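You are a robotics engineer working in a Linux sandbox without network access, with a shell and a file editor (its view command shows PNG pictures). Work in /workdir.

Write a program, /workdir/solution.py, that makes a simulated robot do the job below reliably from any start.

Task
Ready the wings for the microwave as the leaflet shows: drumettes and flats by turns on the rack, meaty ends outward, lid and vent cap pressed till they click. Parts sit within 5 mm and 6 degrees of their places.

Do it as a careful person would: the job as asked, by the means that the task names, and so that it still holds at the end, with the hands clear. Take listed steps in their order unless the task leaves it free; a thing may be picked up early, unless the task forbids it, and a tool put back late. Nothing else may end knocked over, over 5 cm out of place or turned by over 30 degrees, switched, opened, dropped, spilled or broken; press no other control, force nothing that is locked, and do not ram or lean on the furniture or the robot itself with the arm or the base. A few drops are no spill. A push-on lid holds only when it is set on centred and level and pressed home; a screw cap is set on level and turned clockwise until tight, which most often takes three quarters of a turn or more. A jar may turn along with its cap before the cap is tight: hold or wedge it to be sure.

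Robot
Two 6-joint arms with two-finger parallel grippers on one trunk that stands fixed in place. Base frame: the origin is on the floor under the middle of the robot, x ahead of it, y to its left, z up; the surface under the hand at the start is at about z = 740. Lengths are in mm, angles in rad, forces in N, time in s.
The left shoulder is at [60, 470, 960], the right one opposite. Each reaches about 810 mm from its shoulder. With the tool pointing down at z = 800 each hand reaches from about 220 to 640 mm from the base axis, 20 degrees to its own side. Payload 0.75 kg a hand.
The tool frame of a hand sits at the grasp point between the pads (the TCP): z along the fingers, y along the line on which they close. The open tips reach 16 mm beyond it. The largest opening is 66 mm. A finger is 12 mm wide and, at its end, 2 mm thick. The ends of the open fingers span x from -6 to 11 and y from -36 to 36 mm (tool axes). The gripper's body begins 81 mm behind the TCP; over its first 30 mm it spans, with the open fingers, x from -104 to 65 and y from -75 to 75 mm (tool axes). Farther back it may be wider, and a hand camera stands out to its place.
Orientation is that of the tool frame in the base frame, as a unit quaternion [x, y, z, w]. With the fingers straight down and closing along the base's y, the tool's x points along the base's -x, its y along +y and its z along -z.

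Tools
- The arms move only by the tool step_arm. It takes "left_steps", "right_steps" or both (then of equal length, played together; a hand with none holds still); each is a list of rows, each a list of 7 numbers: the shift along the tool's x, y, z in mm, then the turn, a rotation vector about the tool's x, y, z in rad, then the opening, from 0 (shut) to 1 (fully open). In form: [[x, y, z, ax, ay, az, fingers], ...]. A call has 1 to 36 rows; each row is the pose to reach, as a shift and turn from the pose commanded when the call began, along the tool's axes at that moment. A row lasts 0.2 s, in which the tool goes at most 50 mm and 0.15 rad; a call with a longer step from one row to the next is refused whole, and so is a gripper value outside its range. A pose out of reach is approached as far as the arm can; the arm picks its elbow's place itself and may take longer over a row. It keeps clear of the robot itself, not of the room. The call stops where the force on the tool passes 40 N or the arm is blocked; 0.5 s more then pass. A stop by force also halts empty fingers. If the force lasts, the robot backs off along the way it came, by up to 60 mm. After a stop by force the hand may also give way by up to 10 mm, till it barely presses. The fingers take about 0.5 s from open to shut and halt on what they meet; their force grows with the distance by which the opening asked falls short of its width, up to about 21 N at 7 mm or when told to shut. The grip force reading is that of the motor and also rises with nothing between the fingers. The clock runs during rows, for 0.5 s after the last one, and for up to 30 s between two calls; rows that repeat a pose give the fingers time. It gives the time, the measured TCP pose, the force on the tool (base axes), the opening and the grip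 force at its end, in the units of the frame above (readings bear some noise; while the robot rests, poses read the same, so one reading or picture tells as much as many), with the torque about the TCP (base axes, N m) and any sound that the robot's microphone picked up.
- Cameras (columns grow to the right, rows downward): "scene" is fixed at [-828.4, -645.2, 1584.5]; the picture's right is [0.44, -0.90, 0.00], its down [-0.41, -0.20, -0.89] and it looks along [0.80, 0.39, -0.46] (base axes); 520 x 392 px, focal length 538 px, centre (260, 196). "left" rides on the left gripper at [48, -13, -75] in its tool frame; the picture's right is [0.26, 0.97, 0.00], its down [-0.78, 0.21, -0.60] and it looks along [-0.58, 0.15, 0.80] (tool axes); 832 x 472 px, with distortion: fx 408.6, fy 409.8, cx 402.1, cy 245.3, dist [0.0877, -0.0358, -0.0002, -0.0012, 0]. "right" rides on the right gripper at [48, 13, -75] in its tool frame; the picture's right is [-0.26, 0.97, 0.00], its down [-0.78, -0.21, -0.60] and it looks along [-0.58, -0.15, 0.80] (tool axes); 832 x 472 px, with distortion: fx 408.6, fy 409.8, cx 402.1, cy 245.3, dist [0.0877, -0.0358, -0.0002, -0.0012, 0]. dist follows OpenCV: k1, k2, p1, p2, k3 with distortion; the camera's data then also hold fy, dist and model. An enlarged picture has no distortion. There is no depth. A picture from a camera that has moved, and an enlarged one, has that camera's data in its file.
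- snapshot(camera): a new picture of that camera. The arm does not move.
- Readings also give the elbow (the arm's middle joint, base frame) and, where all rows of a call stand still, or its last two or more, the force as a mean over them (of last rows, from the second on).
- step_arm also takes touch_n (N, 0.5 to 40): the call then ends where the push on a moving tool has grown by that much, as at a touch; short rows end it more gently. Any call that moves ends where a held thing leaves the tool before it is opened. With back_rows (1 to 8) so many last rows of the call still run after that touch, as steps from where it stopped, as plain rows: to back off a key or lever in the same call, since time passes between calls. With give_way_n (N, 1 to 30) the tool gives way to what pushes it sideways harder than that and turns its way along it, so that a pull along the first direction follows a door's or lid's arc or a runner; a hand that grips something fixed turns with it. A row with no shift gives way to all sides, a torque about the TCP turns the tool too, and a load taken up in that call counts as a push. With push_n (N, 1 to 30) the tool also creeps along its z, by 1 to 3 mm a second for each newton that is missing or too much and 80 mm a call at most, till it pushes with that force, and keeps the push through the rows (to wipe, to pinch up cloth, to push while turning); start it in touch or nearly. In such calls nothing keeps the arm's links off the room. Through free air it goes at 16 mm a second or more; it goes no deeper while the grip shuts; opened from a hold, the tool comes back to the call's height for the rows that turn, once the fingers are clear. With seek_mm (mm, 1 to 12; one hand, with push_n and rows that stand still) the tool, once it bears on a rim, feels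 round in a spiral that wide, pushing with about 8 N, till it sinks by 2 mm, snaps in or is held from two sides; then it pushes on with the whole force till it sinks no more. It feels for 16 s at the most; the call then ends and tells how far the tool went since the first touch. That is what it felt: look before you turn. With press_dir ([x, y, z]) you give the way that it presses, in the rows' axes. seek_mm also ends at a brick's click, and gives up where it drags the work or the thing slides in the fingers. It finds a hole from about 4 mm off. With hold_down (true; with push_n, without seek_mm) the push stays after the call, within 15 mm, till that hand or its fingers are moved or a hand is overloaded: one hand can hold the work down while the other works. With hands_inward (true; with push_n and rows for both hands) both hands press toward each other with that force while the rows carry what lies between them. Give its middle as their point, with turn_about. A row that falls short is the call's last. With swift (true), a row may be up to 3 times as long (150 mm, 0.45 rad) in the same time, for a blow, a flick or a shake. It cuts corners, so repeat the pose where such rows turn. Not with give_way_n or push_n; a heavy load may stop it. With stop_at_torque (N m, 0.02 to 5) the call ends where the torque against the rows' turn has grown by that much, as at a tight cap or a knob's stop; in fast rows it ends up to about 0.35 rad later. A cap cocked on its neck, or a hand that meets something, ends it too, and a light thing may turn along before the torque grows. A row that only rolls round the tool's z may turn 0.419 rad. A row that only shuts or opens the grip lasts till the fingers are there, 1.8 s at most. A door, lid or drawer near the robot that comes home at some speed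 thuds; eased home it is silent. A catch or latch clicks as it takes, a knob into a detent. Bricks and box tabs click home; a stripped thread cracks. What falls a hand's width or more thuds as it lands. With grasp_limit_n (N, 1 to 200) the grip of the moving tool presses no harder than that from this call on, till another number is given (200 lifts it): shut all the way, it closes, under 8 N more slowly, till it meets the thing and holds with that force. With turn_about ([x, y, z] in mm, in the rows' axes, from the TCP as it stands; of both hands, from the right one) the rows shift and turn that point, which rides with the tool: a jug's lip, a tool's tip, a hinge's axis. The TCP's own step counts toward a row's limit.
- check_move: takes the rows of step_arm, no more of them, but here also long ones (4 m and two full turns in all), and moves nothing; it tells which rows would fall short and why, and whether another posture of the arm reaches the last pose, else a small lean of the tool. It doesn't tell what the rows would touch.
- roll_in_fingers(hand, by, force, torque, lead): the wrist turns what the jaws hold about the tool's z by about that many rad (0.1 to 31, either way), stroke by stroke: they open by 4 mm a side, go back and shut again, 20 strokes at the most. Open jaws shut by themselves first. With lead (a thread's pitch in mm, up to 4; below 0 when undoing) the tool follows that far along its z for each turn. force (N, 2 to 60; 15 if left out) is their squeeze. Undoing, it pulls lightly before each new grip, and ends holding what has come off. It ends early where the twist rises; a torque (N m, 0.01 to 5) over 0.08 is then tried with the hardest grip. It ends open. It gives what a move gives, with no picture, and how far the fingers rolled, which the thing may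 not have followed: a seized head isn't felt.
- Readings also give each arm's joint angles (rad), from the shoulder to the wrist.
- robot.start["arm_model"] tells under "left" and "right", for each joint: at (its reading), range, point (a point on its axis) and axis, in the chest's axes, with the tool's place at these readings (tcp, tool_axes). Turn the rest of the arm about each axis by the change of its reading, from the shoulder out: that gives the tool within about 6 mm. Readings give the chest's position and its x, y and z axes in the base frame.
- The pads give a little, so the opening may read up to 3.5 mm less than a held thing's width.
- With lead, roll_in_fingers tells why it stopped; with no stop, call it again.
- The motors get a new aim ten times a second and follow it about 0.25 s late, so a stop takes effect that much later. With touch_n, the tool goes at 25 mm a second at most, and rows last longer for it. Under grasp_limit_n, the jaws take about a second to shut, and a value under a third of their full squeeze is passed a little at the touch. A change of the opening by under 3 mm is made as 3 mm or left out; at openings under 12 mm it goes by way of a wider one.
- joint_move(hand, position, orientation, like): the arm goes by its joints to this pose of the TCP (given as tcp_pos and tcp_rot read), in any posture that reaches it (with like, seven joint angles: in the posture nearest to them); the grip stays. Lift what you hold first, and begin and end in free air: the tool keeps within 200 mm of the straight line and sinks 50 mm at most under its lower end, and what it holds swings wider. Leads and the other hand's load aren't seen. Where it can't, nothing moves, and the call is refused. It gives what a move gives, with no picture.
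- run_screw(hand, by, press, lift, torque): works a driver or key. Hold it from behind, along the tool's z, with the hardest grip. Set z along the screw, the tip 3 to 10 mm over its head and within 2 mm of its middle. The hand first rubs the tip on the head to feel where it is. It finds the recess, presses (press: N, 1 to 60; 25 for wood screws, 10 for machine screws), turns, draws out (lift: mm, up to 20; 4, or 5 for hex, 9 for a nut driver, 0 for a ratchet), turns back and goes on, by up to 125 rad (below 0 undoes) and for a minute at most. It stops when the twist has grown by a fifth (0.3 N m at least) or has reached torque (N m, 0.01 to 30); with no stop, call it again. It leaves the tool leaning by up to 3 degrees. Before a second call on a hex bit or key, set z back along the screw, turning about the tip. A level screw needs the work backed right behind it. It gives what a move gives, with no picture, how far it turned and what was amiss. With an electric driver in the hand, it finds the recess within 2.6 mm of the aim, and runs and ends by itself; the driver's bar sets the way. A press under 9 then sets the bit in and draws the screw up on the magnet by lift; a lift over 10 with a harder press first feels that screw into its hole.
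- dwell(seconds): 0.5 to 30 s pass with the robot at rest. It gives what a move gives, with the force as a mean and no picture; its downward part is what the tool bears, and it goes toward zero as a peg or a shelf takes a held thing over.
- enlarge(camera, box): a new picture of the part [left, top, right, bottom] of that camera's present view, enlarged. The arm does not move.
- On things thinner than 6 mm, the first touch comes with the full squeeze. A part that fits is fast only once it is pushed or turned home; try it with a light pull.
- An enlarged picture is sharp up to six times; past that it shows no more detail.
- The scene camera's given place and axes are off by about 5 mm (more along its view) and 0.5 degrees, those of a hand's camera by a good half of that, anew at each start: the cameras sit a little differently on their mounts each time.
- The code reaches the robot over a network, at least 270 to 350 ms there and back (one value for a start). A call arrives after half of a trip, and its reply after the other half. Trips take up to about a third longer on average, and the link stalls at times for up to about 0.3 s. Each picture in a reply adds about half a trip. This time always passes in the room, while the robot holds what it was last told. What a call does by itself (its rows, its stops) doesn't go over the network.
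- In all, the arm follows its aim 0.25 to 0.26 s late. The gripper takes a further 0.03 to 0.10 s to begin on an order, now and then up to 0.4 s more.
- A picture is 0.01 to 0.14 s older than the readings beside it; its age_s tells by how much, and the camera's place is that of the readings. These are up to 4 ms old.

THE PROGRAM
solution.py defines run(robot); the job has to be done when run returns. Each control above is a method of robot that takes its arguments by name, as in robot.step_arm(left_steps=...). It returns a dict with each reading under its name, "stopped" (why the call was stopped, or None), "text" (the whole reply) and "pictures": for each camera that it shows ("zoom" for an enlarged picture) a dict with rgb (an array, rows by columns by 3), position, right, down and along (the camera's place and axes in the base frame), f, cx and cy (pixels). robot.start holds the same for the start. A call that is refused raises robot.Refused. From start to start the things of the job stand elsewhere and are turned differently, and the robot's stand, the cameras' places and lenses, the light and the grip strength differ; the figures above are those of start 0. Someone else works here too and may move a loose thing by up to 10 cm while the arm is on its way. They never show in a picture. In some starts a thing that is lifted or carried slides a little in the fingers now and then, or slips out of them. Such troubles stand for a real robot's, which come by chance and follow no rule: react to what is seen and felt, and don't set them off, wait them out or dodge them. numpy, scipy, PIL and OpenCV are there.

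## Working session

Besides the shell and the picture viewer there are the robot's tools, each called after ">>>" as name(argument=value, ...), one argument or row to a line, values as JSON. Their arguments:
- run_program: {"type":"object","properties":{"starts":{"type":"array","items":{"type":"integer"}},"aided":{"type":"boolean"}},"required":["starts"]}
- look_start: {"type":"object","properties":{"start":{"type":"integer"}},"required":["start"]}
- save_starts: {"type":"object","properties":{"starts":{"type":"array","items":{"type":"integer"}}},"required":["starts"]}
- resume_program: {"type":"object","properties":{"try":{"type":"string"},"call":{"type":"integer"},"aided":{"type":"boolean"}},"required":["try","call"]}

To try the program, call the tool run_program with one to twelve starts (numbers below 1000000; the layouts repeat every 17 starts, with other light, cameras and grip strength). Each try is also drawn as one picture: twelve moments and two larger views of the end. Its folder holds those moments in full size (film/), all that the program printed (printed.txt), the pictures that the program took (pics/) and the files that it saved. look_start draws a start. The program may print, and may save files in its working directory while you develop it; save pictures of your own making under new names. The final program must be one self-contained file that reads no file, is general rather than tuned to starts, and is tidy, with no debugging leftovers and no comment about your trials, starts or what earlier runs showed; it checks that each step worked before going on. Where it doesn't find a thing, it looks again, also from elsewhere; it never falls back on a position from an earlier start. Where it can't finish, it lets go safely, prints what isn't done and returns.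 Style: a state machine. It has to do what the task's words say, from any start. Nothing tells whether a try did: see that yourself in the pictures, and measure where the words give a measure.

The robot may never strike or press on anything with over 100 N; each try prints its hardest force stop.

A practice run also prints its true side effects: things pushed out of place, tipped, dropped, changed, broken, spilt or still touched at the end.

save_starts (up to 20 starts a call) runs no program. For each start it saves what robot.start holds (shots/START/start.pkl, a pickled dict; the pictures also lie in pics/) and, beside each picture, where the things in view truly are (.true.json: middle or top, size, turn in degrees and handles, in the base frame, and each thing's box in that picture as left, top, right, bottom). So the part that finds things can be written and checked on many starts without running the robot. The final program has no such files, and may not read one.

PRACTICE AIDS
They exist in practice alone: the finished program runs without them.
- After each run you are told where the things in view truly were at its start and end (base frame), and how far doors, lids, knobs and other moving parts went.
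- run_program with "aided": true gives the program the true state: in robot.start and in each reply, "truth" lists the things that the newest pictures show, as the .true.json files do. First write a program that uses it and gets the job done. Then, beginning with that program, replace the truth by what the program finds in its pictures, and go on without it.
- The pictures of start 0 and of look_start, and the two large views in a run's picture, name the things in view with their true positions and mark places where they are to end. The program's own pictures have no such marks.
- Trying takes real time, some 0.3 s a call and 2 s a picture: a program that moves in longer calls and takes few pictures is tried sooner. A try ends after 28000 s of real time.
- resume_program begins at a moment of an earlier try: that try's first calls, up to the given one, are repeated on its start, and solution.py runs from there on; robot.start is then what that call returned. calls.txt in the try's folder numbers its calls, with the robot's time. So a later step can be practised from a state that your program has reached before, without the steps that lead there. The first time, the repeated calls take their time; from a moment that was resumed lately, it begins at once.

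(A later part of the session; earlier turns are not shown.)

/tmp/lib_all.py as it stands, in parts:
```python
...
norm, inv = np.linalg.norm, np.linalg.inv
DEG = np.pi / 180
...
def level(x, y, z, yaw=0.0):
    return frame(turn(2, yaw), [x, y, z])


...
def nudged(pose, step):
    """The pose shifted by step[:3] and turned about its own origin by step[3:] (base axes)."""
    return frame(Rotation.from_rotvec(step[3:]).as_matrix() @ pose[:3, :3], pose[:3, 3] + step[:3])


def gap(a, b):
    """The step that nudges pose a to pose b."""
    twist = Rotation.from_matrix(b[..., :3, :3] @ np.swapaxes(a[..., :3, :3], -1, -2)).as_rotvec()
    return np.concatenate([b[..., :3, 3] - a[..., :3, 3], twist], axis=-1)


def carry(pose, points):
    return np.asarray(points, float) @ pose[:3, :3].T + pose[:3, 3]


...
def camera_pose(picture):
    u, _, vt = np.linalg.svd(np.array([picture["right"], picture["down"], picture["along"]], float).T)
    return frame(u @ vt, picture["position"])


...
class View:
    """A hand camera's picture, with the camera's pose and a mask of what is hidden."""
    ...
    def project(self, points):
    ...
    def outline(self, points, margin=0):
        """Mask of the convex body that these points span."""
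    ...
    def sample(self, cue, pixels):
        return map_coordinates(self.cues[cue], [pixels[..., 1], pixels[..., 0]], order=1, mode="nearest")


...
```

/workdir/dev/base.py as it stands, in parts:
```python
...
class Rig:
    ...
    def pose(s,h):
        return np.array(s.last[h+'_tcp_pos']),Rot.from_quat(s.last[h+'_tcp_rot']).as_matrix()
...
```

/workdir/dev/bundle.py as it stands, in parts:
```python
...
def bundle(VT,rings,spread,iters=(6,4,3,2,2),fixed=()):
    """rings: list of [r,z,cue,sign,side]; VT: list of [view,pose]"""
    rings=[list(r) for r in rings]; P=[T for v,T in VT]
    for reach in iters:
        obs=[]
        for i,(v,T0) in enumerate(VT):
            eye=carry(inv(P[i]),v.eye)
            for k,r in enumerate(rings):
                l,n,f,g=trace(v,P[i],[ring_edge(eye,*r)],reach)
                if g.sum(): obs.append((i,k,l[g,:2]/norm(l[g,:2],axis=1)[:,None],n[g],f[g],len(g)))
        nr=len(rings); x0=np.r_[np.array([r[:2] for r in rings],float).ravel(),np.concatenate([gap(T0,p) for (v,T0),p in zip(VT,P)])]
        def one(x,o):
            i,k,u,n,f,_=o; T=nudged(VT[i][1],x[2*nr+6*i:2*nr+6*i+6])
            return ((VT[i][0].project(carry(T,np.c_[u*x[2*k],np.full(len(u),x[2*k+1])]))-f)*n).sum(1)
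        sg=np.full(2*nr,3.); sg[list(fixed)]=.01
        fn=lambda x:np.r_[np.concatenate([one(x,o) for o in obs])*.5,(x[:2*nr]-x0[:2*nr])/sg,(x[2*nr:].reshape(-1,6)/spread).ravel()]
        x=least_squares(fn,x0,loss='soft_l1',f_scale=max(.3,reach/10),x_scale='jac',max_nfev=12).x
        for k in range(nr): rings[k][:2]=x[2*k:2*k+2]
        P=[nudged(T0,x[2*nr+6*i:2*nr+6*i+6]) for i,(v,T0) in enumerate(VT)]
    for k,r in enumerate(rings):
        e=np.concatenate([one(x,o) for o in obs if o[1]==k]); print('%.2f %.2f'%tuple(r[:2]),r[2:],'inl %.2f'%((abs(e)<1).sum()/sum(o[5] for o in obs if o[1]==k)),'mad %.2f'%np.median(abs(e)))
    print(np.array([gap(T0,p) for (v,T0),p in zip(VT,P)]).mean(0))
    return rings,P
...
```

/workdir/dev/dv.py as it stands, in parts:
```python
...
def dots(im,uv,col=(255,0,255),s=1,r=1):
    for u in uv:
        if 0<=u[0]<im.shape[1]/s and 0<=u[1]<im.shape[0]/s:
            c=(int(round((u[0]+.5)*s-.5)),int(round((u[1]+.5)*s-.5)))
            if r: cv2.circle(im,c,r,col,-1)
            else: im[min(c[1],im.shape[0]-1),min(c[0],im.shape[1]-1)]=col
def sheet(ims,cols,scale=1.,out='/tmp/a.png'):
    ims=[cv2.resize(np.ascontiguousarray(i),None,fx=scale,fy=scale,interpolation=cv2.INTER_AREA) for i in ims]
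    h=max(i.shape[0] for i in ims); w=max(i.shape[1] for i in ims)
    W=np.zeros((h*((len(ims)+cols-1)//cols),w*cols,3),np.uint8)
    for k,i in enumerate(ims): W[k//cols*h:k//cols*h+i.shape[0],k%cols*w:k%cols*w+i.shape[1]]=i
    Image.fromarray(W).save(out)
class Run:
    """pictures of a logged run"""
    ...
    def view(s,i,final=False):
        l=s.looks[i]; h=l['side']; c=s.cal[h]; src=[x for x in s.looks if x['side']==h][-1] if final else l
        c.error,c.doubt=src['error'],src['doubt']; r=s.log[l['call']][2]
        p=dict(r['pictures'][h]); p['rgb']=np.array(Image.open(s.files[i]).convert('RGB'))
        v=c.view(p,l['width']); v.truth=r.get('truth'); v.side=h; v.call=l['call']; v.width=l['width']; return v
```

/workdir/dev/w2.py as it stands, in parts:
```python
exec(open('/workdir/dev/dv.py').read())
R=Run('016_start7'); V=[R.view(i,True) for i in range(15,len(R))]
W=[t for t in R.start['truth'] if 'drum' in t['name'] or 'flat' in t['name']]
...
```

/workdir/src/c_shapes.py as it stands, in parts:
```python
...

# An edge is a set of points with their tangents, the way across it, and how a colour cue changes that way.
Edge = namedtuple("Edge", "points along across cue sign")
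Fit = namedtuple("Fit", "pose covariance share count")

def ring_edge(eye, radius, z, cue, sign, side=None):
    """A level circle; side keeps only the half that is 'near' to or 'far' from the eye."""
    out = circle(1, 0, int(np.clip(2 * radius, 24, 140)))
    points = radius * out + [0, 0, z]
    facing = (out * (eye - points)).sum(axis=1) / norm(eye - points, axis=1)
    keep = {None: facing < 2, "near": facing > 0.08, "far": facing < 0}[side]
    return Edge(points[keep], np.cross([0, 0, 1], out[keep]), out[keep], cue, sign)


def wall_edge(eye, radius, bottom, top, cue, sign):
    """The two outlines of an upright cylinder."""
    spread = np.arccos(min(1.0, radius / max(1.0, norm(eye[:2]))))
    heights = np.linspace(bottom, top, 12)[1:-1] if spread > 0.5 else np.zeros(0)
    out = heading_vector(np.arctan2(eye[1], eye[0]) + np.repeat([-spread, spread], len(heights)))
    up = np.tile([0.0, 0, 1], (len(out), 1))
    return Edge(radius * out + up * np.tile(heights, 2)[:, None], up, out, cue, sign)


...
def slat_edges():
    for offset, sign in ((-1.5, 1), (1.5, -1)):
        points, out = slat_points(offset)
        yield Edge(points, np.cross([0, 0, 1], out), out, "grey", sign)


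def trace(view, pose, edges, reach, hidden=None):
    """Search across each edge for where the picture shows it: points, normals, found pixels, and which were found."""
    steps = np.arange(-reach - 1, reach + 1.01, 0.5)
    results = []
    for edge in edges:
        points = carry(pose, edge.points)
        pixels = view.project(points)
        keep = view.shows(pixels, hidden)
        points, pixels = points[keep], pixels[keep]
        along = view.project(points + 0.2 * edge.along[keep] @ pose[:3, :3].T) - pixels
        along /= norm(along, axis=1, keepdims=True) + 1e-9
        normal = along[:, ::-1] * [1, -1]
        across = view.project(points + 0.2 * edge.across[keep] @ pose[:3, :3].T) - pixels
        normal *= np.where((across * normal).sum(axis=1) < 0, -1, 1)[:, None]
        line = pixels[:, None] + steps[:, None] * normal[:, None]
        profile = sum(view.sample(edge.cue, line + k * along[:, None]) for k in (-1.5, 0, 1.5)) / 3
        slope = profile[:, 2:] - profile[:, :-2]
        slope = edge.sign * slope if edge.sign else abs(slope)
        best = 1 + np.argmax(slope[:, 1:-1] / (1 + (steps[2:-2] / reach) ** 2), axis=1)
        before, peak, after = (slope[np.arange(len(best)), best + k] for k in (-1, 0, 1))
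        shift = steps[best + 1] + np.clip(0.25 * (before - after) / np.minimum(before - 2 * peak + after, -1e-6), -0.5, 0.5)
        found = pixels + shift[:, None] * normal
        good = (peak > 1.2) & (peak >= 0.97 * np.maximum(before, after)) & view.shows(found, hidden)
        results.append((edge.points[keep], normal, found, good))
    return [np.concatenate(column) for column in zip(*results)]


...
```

View /tmp/a.png

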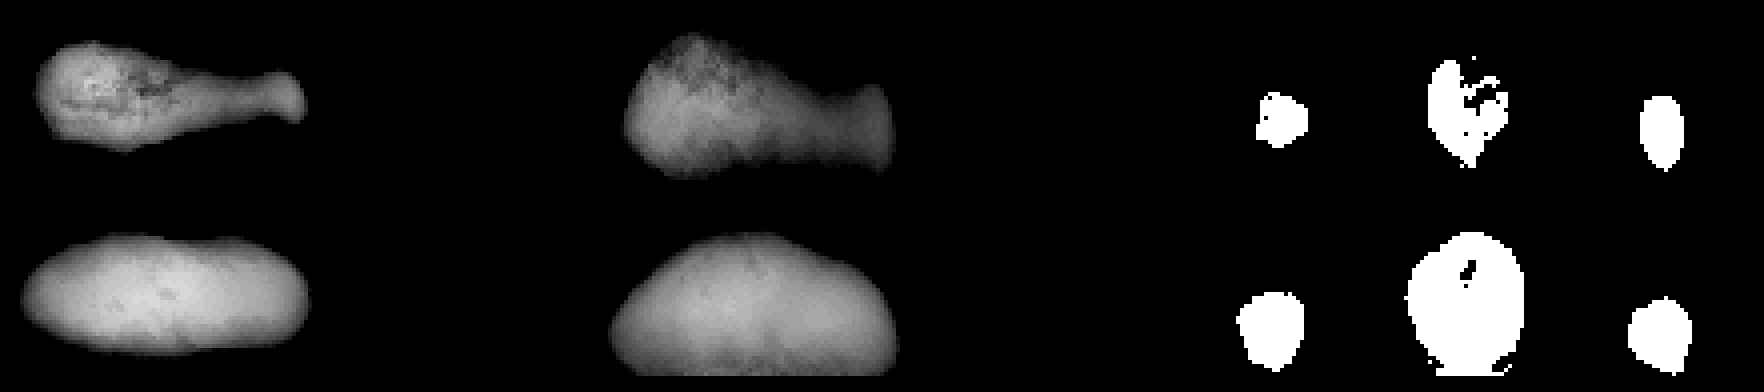

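```bash
cd /workdir; python3 - <<'E'
s=open('src/c_shapes.py').read()
new='''def body_edge(eye, mesh):
    """The outline of a wing, given as a stack of cross-sections."""
    middle = mesh.mean(axis=(0, 1))
    distance = norm(middle - eye)
    ahead = (middle - eye) / distance
    plane = np.linalg.svd(ahead[None])[2][1:]
    depth = (mesh - eye) @ ahead
    flat = (mesh - eye) @ plane.T * (4 * distance / np.maximum(depth, 20))[..., None] + 300
    mask = np.zeros((600, 600), np.uint8)
    for pair in zip(flat, flat[1:]):
        cv2.fillConvexPoly(mask, cv2.convexHull(np.vstack(pair).round().astype(np.int32)), 1)
    line = cv2.findContours(mask, cv2.RETR_EXTERNAL, cv2.CHAIN_APPROX_NONE)[0][0][:, 0].astype(float)
    tangent = (np.roll(line, -7, axis=0) - np.roll(line, 7, axis=0))[::9]
    tangent /= norm(tangent, axis=1, keepdims=True) + 1e-9
    nearest = np.argmin(norm(line[::9, None] - flat.reshape(-1, 2), axis=-1), axis=1)
    points = eye + (ahead + (line[::9] - 300) @ plane / (4 * distance)) * depth.ravel()[nearest, None]
    return Edge(points, tangent @ plane, (tangent[:, ::-1] * [-1, 1]) @ plane, "warm", -1)


def trace('''
s=s.replace('def trace(',new,1); open('src/c_shapes.py','w').write(s)
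E
cat > dev/w3.py <<'E'
exec(open('/workdir/dev/dv.py').read())
R=Run('016_start7'); V=[R.view(i,True) for i in range(15,len(R))]
W=[t for t in R.start['truth'] if 'drum' in t['name'] or 'flat' in t['name']]
XS=np.array([-37.5,-36,-33,-29,-24,-18,-12,-6,0,6,12,18,24,29,33,36,37.5]); J=12
AX={'drum':np.interp(XS,[-37,-20,0,20,37],[14,17,14,10,10]),'flat':np.interp(XS,[-37,-20,0,20,37],[9,13,15,14,11])}
rad={'drum':np.interp(XS,[-37.5,-33,-20,-10,10,24,30,35,37.5],[3,11,17,16,10,6,8,8,3]),'flat':np.interp(XS,[-37.5,-33,-24,-5,24,33,37.5],[3,9,14,16,14,11,4])}
rad={k:np.repeat(v[:,None],J,1) for k,v in rad.items()}; X={k:XS.copy() for k in rad}
th=np.arange(J)*2*np.pi/J; U=np.c_[0*th,np.cos(th),np.sin(th)]
def mesh(k): return np.c_[X[k],0*XS,AX[k]][:,None]+rad[k][...,None]*U
kind=lambda t:'drum' if 'drum' in t['name'] else 'flat'
P0=[level(t['centre'][0]+.3,t['centre'][1]+5,744,t['yaw']*DEG) for t in W]; P=list(P0)
def others(v,i):
    h=v.hidden.copy()
    for j,t in enumerate(W):
        if j!=i: h|=v.outline(carry(P[j],mesh(kind(t)).reshape(-1,3)),3)
    return h
H={(a,i):others(v,i) for a,v in enumerate(V) for i in range(8)}
def jac(v,pts,normal):
    px=v.project(pts); return px,np.stack([((v.project(pts+.1*e)-px)*normal).sum(1)*10 for e in np.eye(3)],1)
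from scipy.sparse import lil_matrix,csr_matrix,vstack
NS=len(XS)*J+2; off={'drum':0,'flat':NS}; N=2*NS+8*3+len(V)*6
cam0=[v.pose.copy() for v in V]
for it,reach in enumerate((12,10,8,6,5,4,4,3,3,3,3)):
    A=np.zeros((N,N)); b=np.zeros(N); res=[]
    for a,v in enumerate(V):
        for i,t in enumerate(W):
            k=kind(t); M=mesh(k); e=body_edge(carry(inv(P[i]),v.eye),M)
            loc,nr,fo,good=trace(v,P[i],[e],reach,H[a,i])
            if good.sum()<8: continue
            loc,nr,fo=loc[good],nr[good],fo[good]; pts=carry(P[i],loc); px,sl=jac(v,pts,nr); miss=((fo-px)*nr).sum(1)
            sc=norm(sl,axis=1); miss=miss/sc; sl=sl/sc[:,None]; res+=list(miss)
            Jm=np.zeros((len(loc),N)); ll=sl@P[i][:3,:3]
            kk=np.interp(loc[:,0],X[k],np.arange(len(XS))); k0=np.minimum(kk.astype(int),len(XS)-2); fk=kk-k0
            jj=np.arctan2(loc[:,2]-np.interp(loc[:,0],X[k],AX[k]),loc[:,1])%(2*np.pi)/(2*np.pi)*J; j0=jj.astype(int)%J; fj=jj%1; n=np.arange(len(loc))
            for dk,wk in ((0,1-fk),(1,fk)):
                for dj,wj in ((0,1-fj),(1,fj)):
                    Jm[n,off[k]+(k0+dk)*J+(j0+dj)%J]+=wk*wj*(ll*U[(j0+dj)%J]).sum(1)
            Jm[:,off[k]+NS-2]=ll[:,0]*np.interp(kk,[0,3],[1,0]); Jm[:,off[k]+NS-1]=ll[:,0]*np.interp(kk,[13,16],[0,1])
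            Jm[:,2*NS+3*i:2*NS+3*i+3]=np.c_[sl[:,:2],np.cross(pts-P[i][:3,3],sl)[:,2]]
            c=2*NS+24+6*a; Jm[:,c:c+6]=-np.c_[sl,np.cross(pts-v.eye,sl)]
            w=1/(max(.5,reach/6)**2+miss**2)/4; A+=Jm.T@(w[:,None]*Jm); b+=Jm.T@(w*miss)
    def prior(idx,coef,val,s):
        idx=np.array(idx); coef=np.array(coef,float); A[np.ix_(idx,idx)]+=np.outer(coef,coef)/s**2; b[idx]-=coef*val/s**2
    for k in rad:
        r=rad[k]
        for a in range(len(XS)):
            for j in range(J):
                prior([off[k]+a*J+(j+d)%J for d in (-1,0,1)],[1,-2,1],r[a,j-1]-2*r[a,j]+r[a,(j+1)%J],1.5); prior([off[k]+a*J+j],[1],0,1.5)
                if 0<a<len(XS)-1: prior([off[k]+(a+d)*J+j for d in (-1,0,1)],[1,-2,1],r[a-1,j]-2*r[a,j]+r[a+1,j],2.5)
            if r[a,9]>AX[k][a]: prior([off[k]+a*J+9],[1],r[a,9]-AX[k][a],.1)
        prior([off[k]+NS-2],[1],0,.3); prior([off[k]+NS-1],[1],0,.3)
    for i in range(8):
        g=gap(P0[i],P[i])
        for d,(c,s) in enumerate(((0,.4),(1,.4),(5,.3*DEG))): prior([2*NS+3*i+d],[1],g[c],s/3)
    for a,v in enumerate(V):
        g=gap(cam0[a],v.pose)
        for d in range(6): prior([2*NS+24+6*a+d],[1],g[d],.5 if d<3 else .1*DEG)
    x=np.linalg.solve(A,b)
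    for k in rad:
        rad[k]=np.maximum(1,rad[k]+x[off[k]:off[k]+NS-2].reshape(-1,J)); X[k]+=x[off[k]+NS-2]*np.interp(np.arange(17),[0,3],[1,0])+x[off[k]+NS-1]*np.interp(np.arange(17),[13,16],[0,1])
    for i in range(8): d=x[2*NS+3*i:2*NS+3*i+3]; P[i]=nudged(P[i],np.array([d[0],d[1],0,0,0,d[2]]))
    for a,v in enumerate(V): v.pose=nudged(v.pose,x[2*NS+24+6*a:][:6]); v.eye=v.pose[:3,3]
    print(it,len(res),'mad %.2f'%np.median(np.abs(res)),X['drum'][[0,-1]],X['flat'][[0,-1]])
for i in range(8): print(kind(W[i]),gap(P0[i],P[i])[[0,1,5]]/[1,1,DEG])
print(np.array([gap(c,v.pose) for c,v in zip(cam0,V)]).mean(0)/np.repeat([1,DEG],3),np.array([gap(c,v.pose) for c,v in zip(cam0,V)]).std(0)/np.repeat([1,DEG],3))
for k in rad: M=mesh(k); print(k,M.min((0,1)),M.max((0,1))); print(np.c_[X[k],AX[k],rad[k]].round(1))
pickle.dump({k:mesh(k) for k in rad},open('/workdir/dev/mesh.pkl','wb')); pickle.dump((X,AX,rad),open('/workdir/dev/meshpar.pkl','wb'))
ims=[]
for a in (5,8,13,16,19,22):
    v=V[a]; im=v.rgb.copy()
    for i,t in enumerate(W): dots(im,v.project(carry(P[i],body_edge(carry(inv(P[i]),v.eye),mesh(kind(t))).points)),(0,255,255),1,1)
    ims.append(im)
sheet(ims,2,1)
E
time python3 dev/w3.py
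```

```text
0 9658 mad 1.65 [-36.99  37.38] [-37.02  36.96]
1 9472 mad 1.03 [-36.52  37.24] [-36.81  36.54]
2 9208 mad 0.77 [-36.13  37.04] [-36.76  36.26]
3 8636 mad 0.61 [-35.87  36.85] [-36.79  36.06]
4 8150 mad 0.50 [-35.66  36.67] [-36.81  35.93]
5 7292 mad 0.40 [-35.55  36.5 ] [-36.79  35.84]
6 7351 mad 0.38 [-35.51  36.34] [-36.78  35.74]
7 6238 mad 0.31 [-35.47  36.23] [-36.72  35.71]
8 6196 mad 0.30 [-35.45  36.16] [-36.68  35.63]
9 6309 mad 0.30 [-35.41  36.1 ] [-36.65  35.56]
10 6299 mad 0.29 [-35.39  36.03] [-36.61  35.53]
drum [-0.28 -0.29  0.  ]
flat [-0.05  0.    0.01]
drum [-0.02 -0.09  0.01]
flat [ 0.25 -0.01  0.01]
drum [-0.37 -0.35  0.  ]
flat [-0.33 -0.13  0.01]
drum [-0.05 -0.24 -0.01]
flat [-0.13 -0.12 -0.02]
[ 0.53  0.66  0.16  0.09 -0.09 -0.01] [0.25 0.34 0.21 0.06 0.04 0.09]
drum [-35.39 -15.96   0.01] [36.03 15.69 33.28]
[[-35.4  14.    1.8   1.1   1.    1.    1.2   1.9   2.7   3.5   4.1   4.    3.4   2.6]
 [-34.6  14.2   5.8   4.9   4.4   4.3   4.8   5.7   6.8   7.8   8.4   8.1   7.6   6.9]
 [-32.3  14.7   9.8   9.    8.4   8.1   8.4   9.5  10.7  12.   12.4  12.   11.3  10.8]
 [-29.   15.4  13.9  13.5  12.5  11.8  11.6  11.9  13.3  14.9  15.2  14.6  14.1  13.8]
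 [-24.   16.3  15.7  15.3  14.9  14.4  14.1  13.9  14.7  16.3  16.7  16.3  15.8  15.5]
 [-18.   16.7  15.7  16.2  16.2  16.4  16.4  15.9  15.7  16.4  16.9  16.6  15.8  15.3]
 [-12.   15.8  15.3  16.4  17.   17.5  17.4  16.5  16.   16.5  16.3  15.6  14.9  14.7]
 [ -6.   14.9  13.9  15.3  15.7  16.   15.9  15.1  14.9  15.2  14.4  13.5  13.1  13.2]
 [  0.   14.   11.7  12.4  12.9  13.3  13.3  12.6  12.   11.7  11.2  10.8  10.7  11. ]
 [  6.   12.8   9.2   9.4   9.6   9.9  10.3  10.3  10.3   9.9   9.3   8.9   8.5   8.6]
 [ 12.   11.6   7.9   7.9   7.5   7.4   7.9   8.3   8.4   8.2   8.1   8.    7.9   7.7]
 [ 18.   10.4   6.4   6.5   6.7   6.8   6.9   6.8   7.3   7.7   7.6   7.7   7.6   7.3]
 [ 24.   10.    7.2   7.4   7.8   7.9   7.6   7.2   7.2   7.6   8.2   8.2   7.8   7.4]
 [ 29.   10.    9.6   9.9  10.1   9.8   9.5   9.3   9.1   9.7   9.6   9.    8.8   9.1]
 [ 32.5  10.    8.8   9.6  10.3  10.3  10.    9.5   9.2   9.5   9.4   9.1   8.8   8.6]
 [ 35.   10.    6.8   7.3   8.    8.5   8.2   7.7   7.4   7.7   8.1   8.1   7.7   7. ]
 [ 36.   10.    5.    4.9   5.    5.2   5.2   5.2   5.4   5.8   6.3   6.4   6.2   5.6]]
flat [-36.61 -16.36  -0.07] [35.53 16.04 31.27]
[[-36.6   9.    1.4   1.    1.    1.8   3.1   4.7   5.9   6.    5.7   4.8   3.7   2.5]
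 [-35.4   9.2   4.6   4.    3.7   4.    4.9   6.3   7.9   8.1   7.9   7.5   6.7   5.7]
 [-32.7   9.9   8.    7.3   6.7   6.5   6.9   7.7   9.1   9.7   9.8   9.6   9.2   8.8]
 [-29.   10.9  10.3  10.4  10.1   9.6   9.3   9.5  10.9  11.8  11.5  10.9  10.4  10.3]
 [-24.   12.1  12.6  13.7  13.1  12.4  11.7  11.3  12.4  13.6  13.2  12.1  11.3  11.5]
 [-18.   13.2  14.6  15.3  15.2  14.8  13.9  13.2  14.1  15.   14.1  13.2  13.3  13.9]
 [-12.   13.8  16.   16.5  16.3  15.8  15.3  14.8  15.3  15.2  14.4  13.8  14.5  15.3]
 [ -6.   14.4  15.9  16.7  16.4  16.1  15.8  15.7  16.1  15.5  14.8  14.4  14.8  15. ]
 [  0.   15.   15.3  16.3  16.5  16.3  16.2  16.4  16.4  15.1  14.6  14.3  14.3  14.5]
 [  6.   14.7  15.   15.4  15.6  15.   15.1  15.8  15.3  14.2  14.1  14.2  14.4  14.8]
 [ 12.   14.4  15.   14.3  13.5  12.8  12.8  13.4  14.2  14.4  14.4  14.5  14.8  15.1]
 [ 18.   14.1  15.2  13.3  11.8  11.   11.1  12.3  14.4  14.7  14.4  14.1  14.5  15.2]
 [ 24.   13.3  13.4  11.9  10.7  10.2  10.3  11.7  13.7  14.5  14.1  13.3  13.5  13.8]
 [ 29.   12.4  10.8  10.    9.5   9.1   9.1  10.2  11.8  13.2  13.3  12.4  12.1  11.7]
 [ 32.3  11.7   8.4   7.7   7.    6.5   6.8   7.7   9.4  11.2  12.   11.6  10.6   9.5]
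 [ 34.7  11.2   5.5   4.6   4.    3.7   4.    5.    6.6   8.4   9.7   9.7   8.7   7. ]
 [ 35.5  11.    2.7   1.5   1.    1.    1.2   2.1   3.6   5.3   6.8   7.1   6.1   4.4]]
real	0m19.484s
user	0m29.348s
sys	0m2.672s
```

View /tmp/a.png

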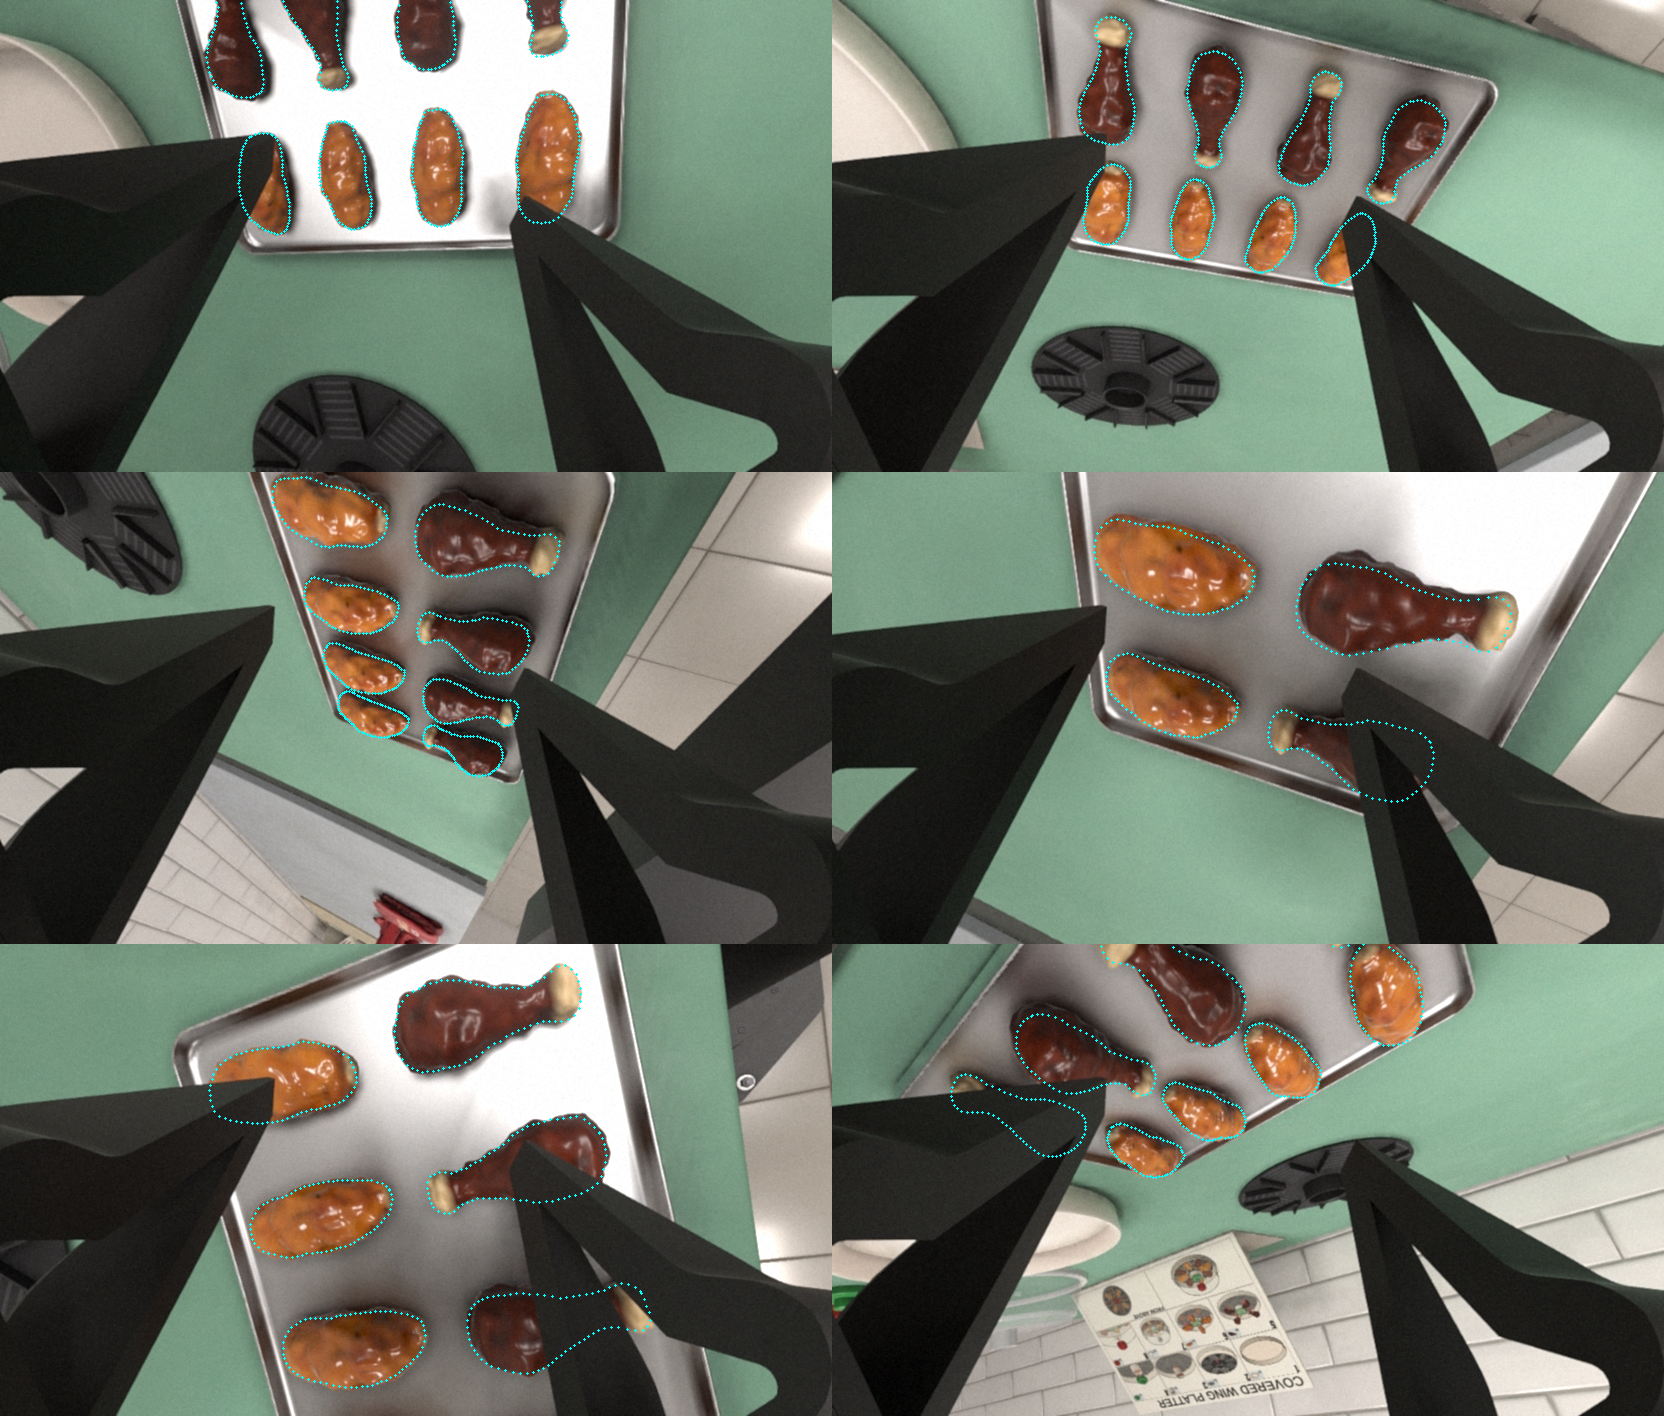

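```bash
cd /workdir; python3 - <<'E'
import re
s=open('src/c_shapes.py').read()
s=s.replace('''# An edge is a set of points with their tangents, the way across it, and how a colour cue changes that way.
Edge = namedtuple("Edge", "points along across cue sign")''','''# An edge is a set of points with their tangents, the way across it, and how colour cues change that way
# (1: rises, -1: falls, 0: either).
Edge = namedtuple("Edge", "points along across cues")''')
s=s.replace('def ring_edge(eye, radius, z, cue, sign, side=None):','def ring_edge(eye, radius, z, side=None, **cues):').replace('out[keep], cue, sign)','out[keep], cues)')
s=s.replace('def wall_edge(eye, radius, bottom, top, cue, sign):','def wall_edge(eye, radius, bottom, top, **cues):').replace('up, out, cue, sign)','up, out, cues)')
s=s.replace('out, "grey", sign)','out, {"grey": sign})').replace('@ plane, "warm", -1)','@ plane, {"warm": -1, "grey": 0})')
s=s.replace('''        profile = sum(view.sample(edge.cue, line + k * along[:, None]) for k in (-1.5, 0, 1.5)) / 3
        slope = profile[:, 2:] - profile[:, :-2]
        slope = edge.sign * slope if edge.sign else abs(slope)
''','''        slope = 0
        for cue, sign in edge.cues.items():
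            profile = sum(view.sample(cue, line + k * along[:, None]) for k in (-1.5, 0, 1.5)) / 3
            change = profile[:, 2:] - profile[:, :-2]
            slope += sign * change if sign else abs(change)
''')
open('src/c_shapes.py','w').write(s)
s=open('src/d_parts.py').read()
s=re.sub(r'"(green|grey|red)", (-?1), "(far|near)"\)',r'"\3", \1=\2)',s)
s=re.sub(r'"(green|grey|red)", (-?1)\)',r'\1=\2)',s)
open('src/d_parts.py','w').write(s)
s=open('dev/w3.py').read()
s=s.replace('(12,10,8,6,5,4,4,3,3,3,3)','(12,10,8,8,6,6,5,5,4,4,4,4,4,3,3,3)').replace("[1],0,.3); prior([off[k]+NS-1],[1],0,.3)","[1],0,1); prior([off[k]+NS-1],[1],0,1)").replace("r[a,(j+1)%J],1.5)","r[a,(j+1)%J],2.5)").replace("r[a+1,j],2.5)","r[a+1,j],4)").replace("; print(np.c_[X[k],AX[k],rad[k]].round(1))","")
open('dev/w3.py','w').write(s)
E
sed -n 1,32p src/d_parts.py; python3 dev/w3.py
```

```text
def dish_edges(eye):
    return [ring_edge(eye, 123, 30, "far", green=1), ring_edge(eye, 123, 30, "near", grey=-1)]


def rack_rim(eye):
    return [ring_edge(eye, 112, 3, "far", grey=1), ring_edge(eye, 112, 0, "near", grey=1)]


def rack_edges(eye):
    return [*rack_rim(eye), *slat_edges()]


def pot_edges(eye):
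    return [ring_edge(eye, 23, 48, grey=-1), ring_edge(eye, 20, 48, red=-1)]


def lid_edges(eye):
    return [ring_edge(eye, 26.5, 9, "far", green=-1), ring_edge(eye, 26.5, 0, "near", green=-1),
            wall_edge(eye, 26.5, 0, 9, green=-1)]


def cap_edges(eye):
    return [ring_edge(eye, 23, 15, "far", red=-1), wall_edge(eye, 23, 5, 15, red=-1)]


def cover_edges(eye):
    return [ring_edge(eye, 129.8, 0, "near", green=1), ring_edge(eye, 129.8, 11.5, "far", green=1),
            ring_edge(eye, 118, 11, "near", green=-1), ring_edge(eye, 118, 8.2, "far", green=-1),
            ring_edge(eye, 19.1, 94.4, "far", green=1), ring_edge(eye, 12, 94.4, grey=1)]

0 9659 mad 1.70 [-36.81  37.16] [-36.71  36.72]
1 9482 mad 1.01 [-36.44  36.96] [-36.49  35.93]
2 9254 mad 0.74 [-36.25  36.79] [-36.55  35.51]
3 9410 mad 0.65 [-36.12  36.66] [-36.71  35.15]
4 8935 mad 0.53 [-36.06  36.54] [-36.87  35.03]
5 8983 mad 0.47 [-36.05  36.47] [-37.04  34.94]
6 8692 mad 0.42 [-36.04  36.36] [-37.09  34.87]
7 8798 mad 0.40 [-36.05  36.27] [-37.09  34.86]
8 8124 mad 0.35 [-36.01  36.24] [-37.11  34.88]
9 8155 mad 0.33 [-36.01  36.21] [-37.08  34.91]
10 8208 mad 0.33 [-36.    36.17] [-37.05  34.95]
11 8272 mad 0.33 [-36.01  36.14] [-37.    34.97]
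12 8316 mad 0.33 [-35.97  36.14] [-36.97  35.  ]
13 7390 mad 0.28 [-35.92  36.12] [-36.92  35.01]
14 7407 mad 0.27 [-35.89  36.12] [-36.86  35.  ]
15 7448 mad 0.27 [-35.87  36.12] [-36.8   35.01]
drum [-0.43 -0.34 -0.  ]
flat [-0.07 -0.01  0.01]
drum [ 0.02 -0.15  0.01]
flat [ 0.37  0.04 -0.  ]
drum [-0.5  -0.45 -0.01]
flat [-0.39 -0.09  0.02]
drum [-0.02 -0.33  0.  ]
flat [-0.09 -0.09 -0.02]
[ 0.6   0.77  0.22  0.09 -0.1  -0.02] [0.3  0.41 0.23 0.07 0.06 0.09]
drum [-35.87 -16.73  -0.22] [36.12 17.12 33.93]
flat [-36.8  -16.59  -0.01] [35.01 16.49 31.22]
```

View /tmp/a.png

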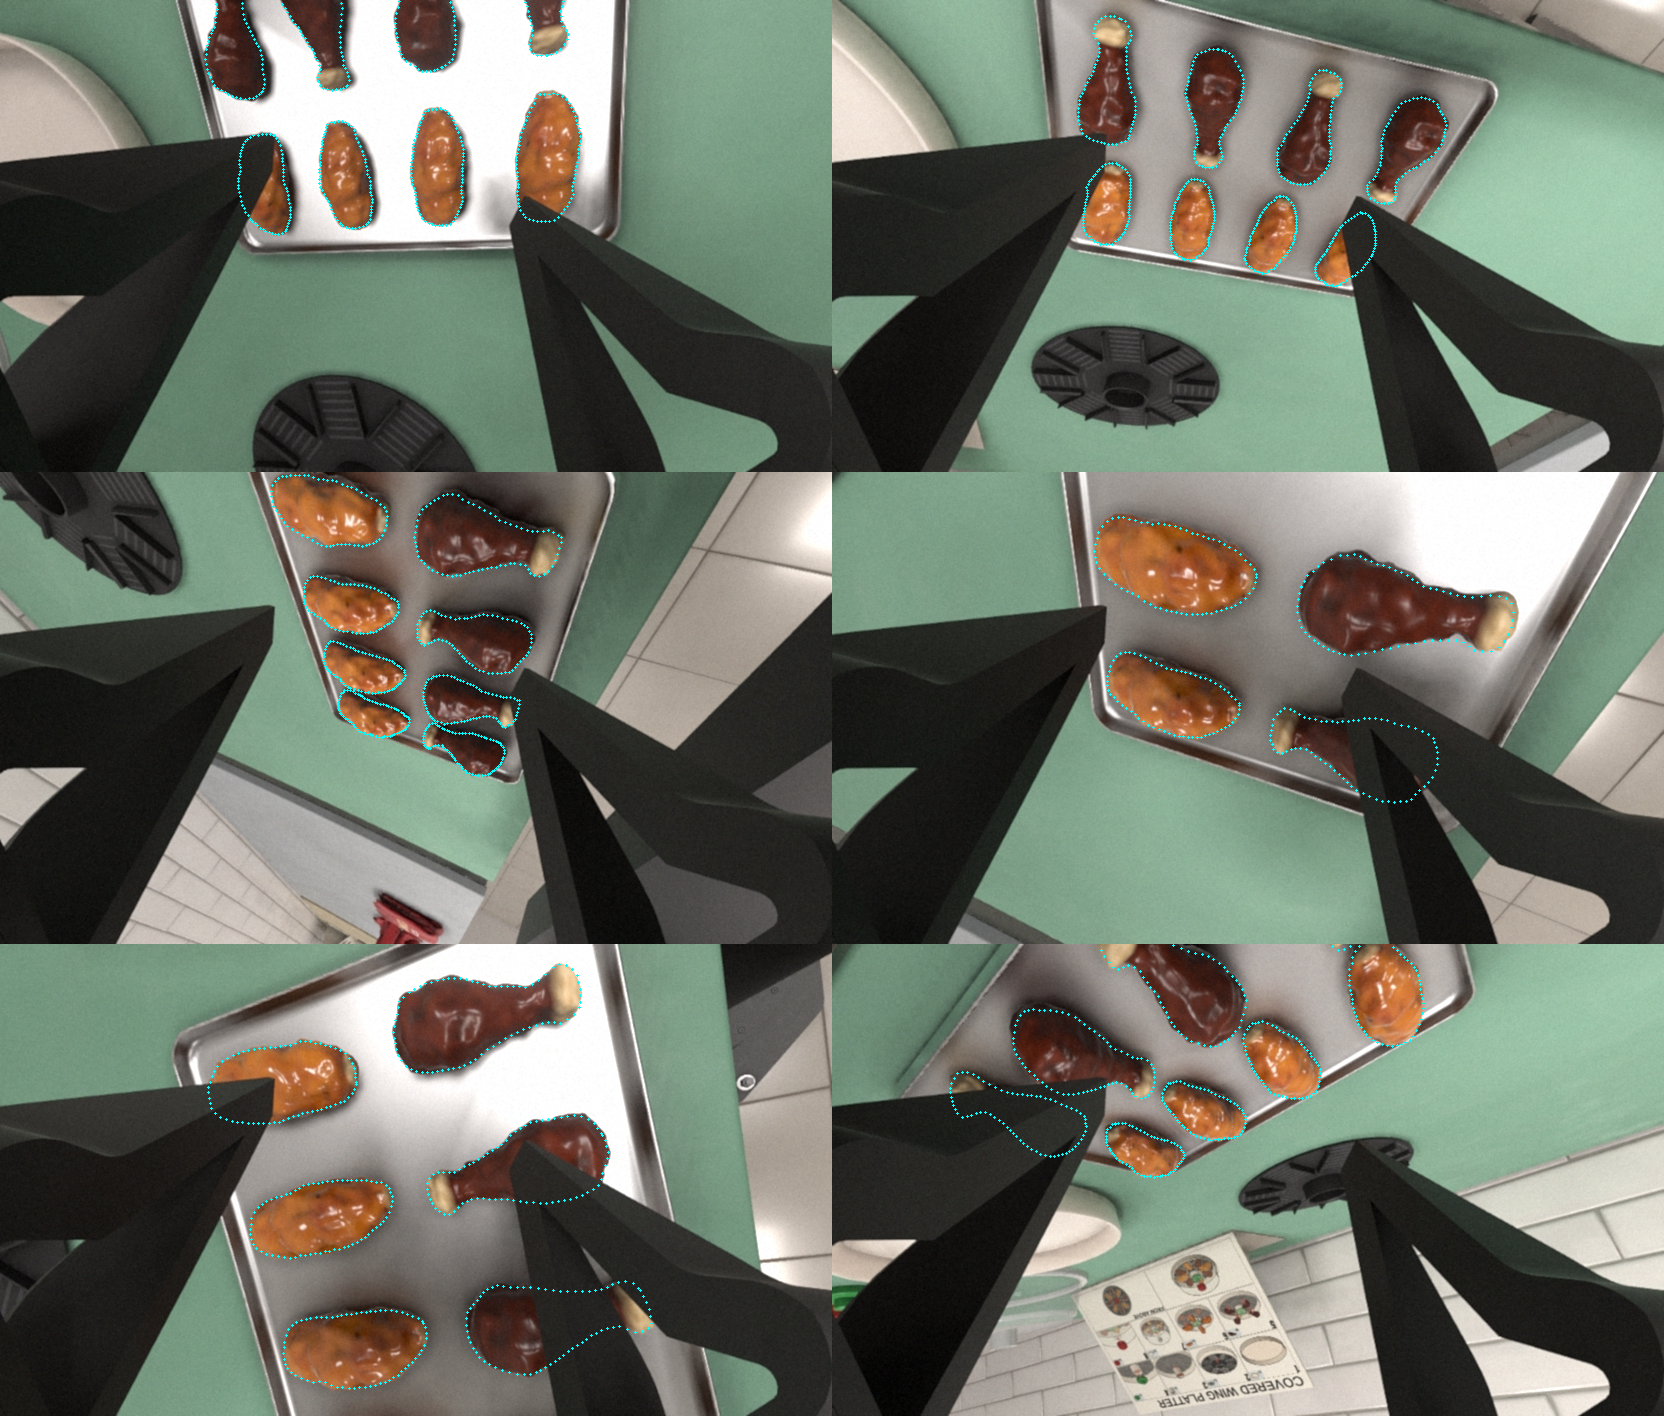

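```bash
cd /workdir; cat > /tmp/z.py <<'E'
exec(open('/workdir/dev/dv.py').read())
ims=[]
for s in range(17):
    st=pickle.load(open(f'/workdir/shots/{s}/start.pkl','rb')); p=st['pictures']['left']; v=View(p,camera_pose(p))
    T=json.load(open(f'/workdir/shots/{s}/pics/000_left.true.json')); T=T if isinstance(T,list) else T['things']
    o=''
    for kind in ('drum','flat'):
        m=np.zeros(v.hidden.shape,bool)
        for t in T:
            if kind in t['name']:
                l,tp,r,b=np.clip(t['box'],0,900).astype(int); m[tp:b,l:r]=True; nm=t['name']
        m&=cv2.erode((v.cues['warm']>35).astype(np.uint8),np.ones((3,3)))>0
        if m.sum()>50: o+=f' {nm[:8]} {m.sum():5d} red'+str(np.percentile(v.cues['red'][m],[10,50,90]).round())+' w'+str(np.percentile(v.cues['warm'][m],[10,50,90]).round())+' r/w'+str(np.percentile((v.cues['red']/v.cues['warm'])[m],[10,50,90]).round(2))
    print(s,o); ims.append(p['rgb'])
sheet(ims,5,.45)
E
python3 /tmp/z.py
```

```text
Traceback (most recent call last):
  File "/tmp/z.py", line 11, in <module>
    l,tp,r,b=np.clip(t['box'],0,900).astype(int); m[tp:b,l:r]=True; nm=t['name']
                     ~^^^^^^^
KeyError: 'box'
```

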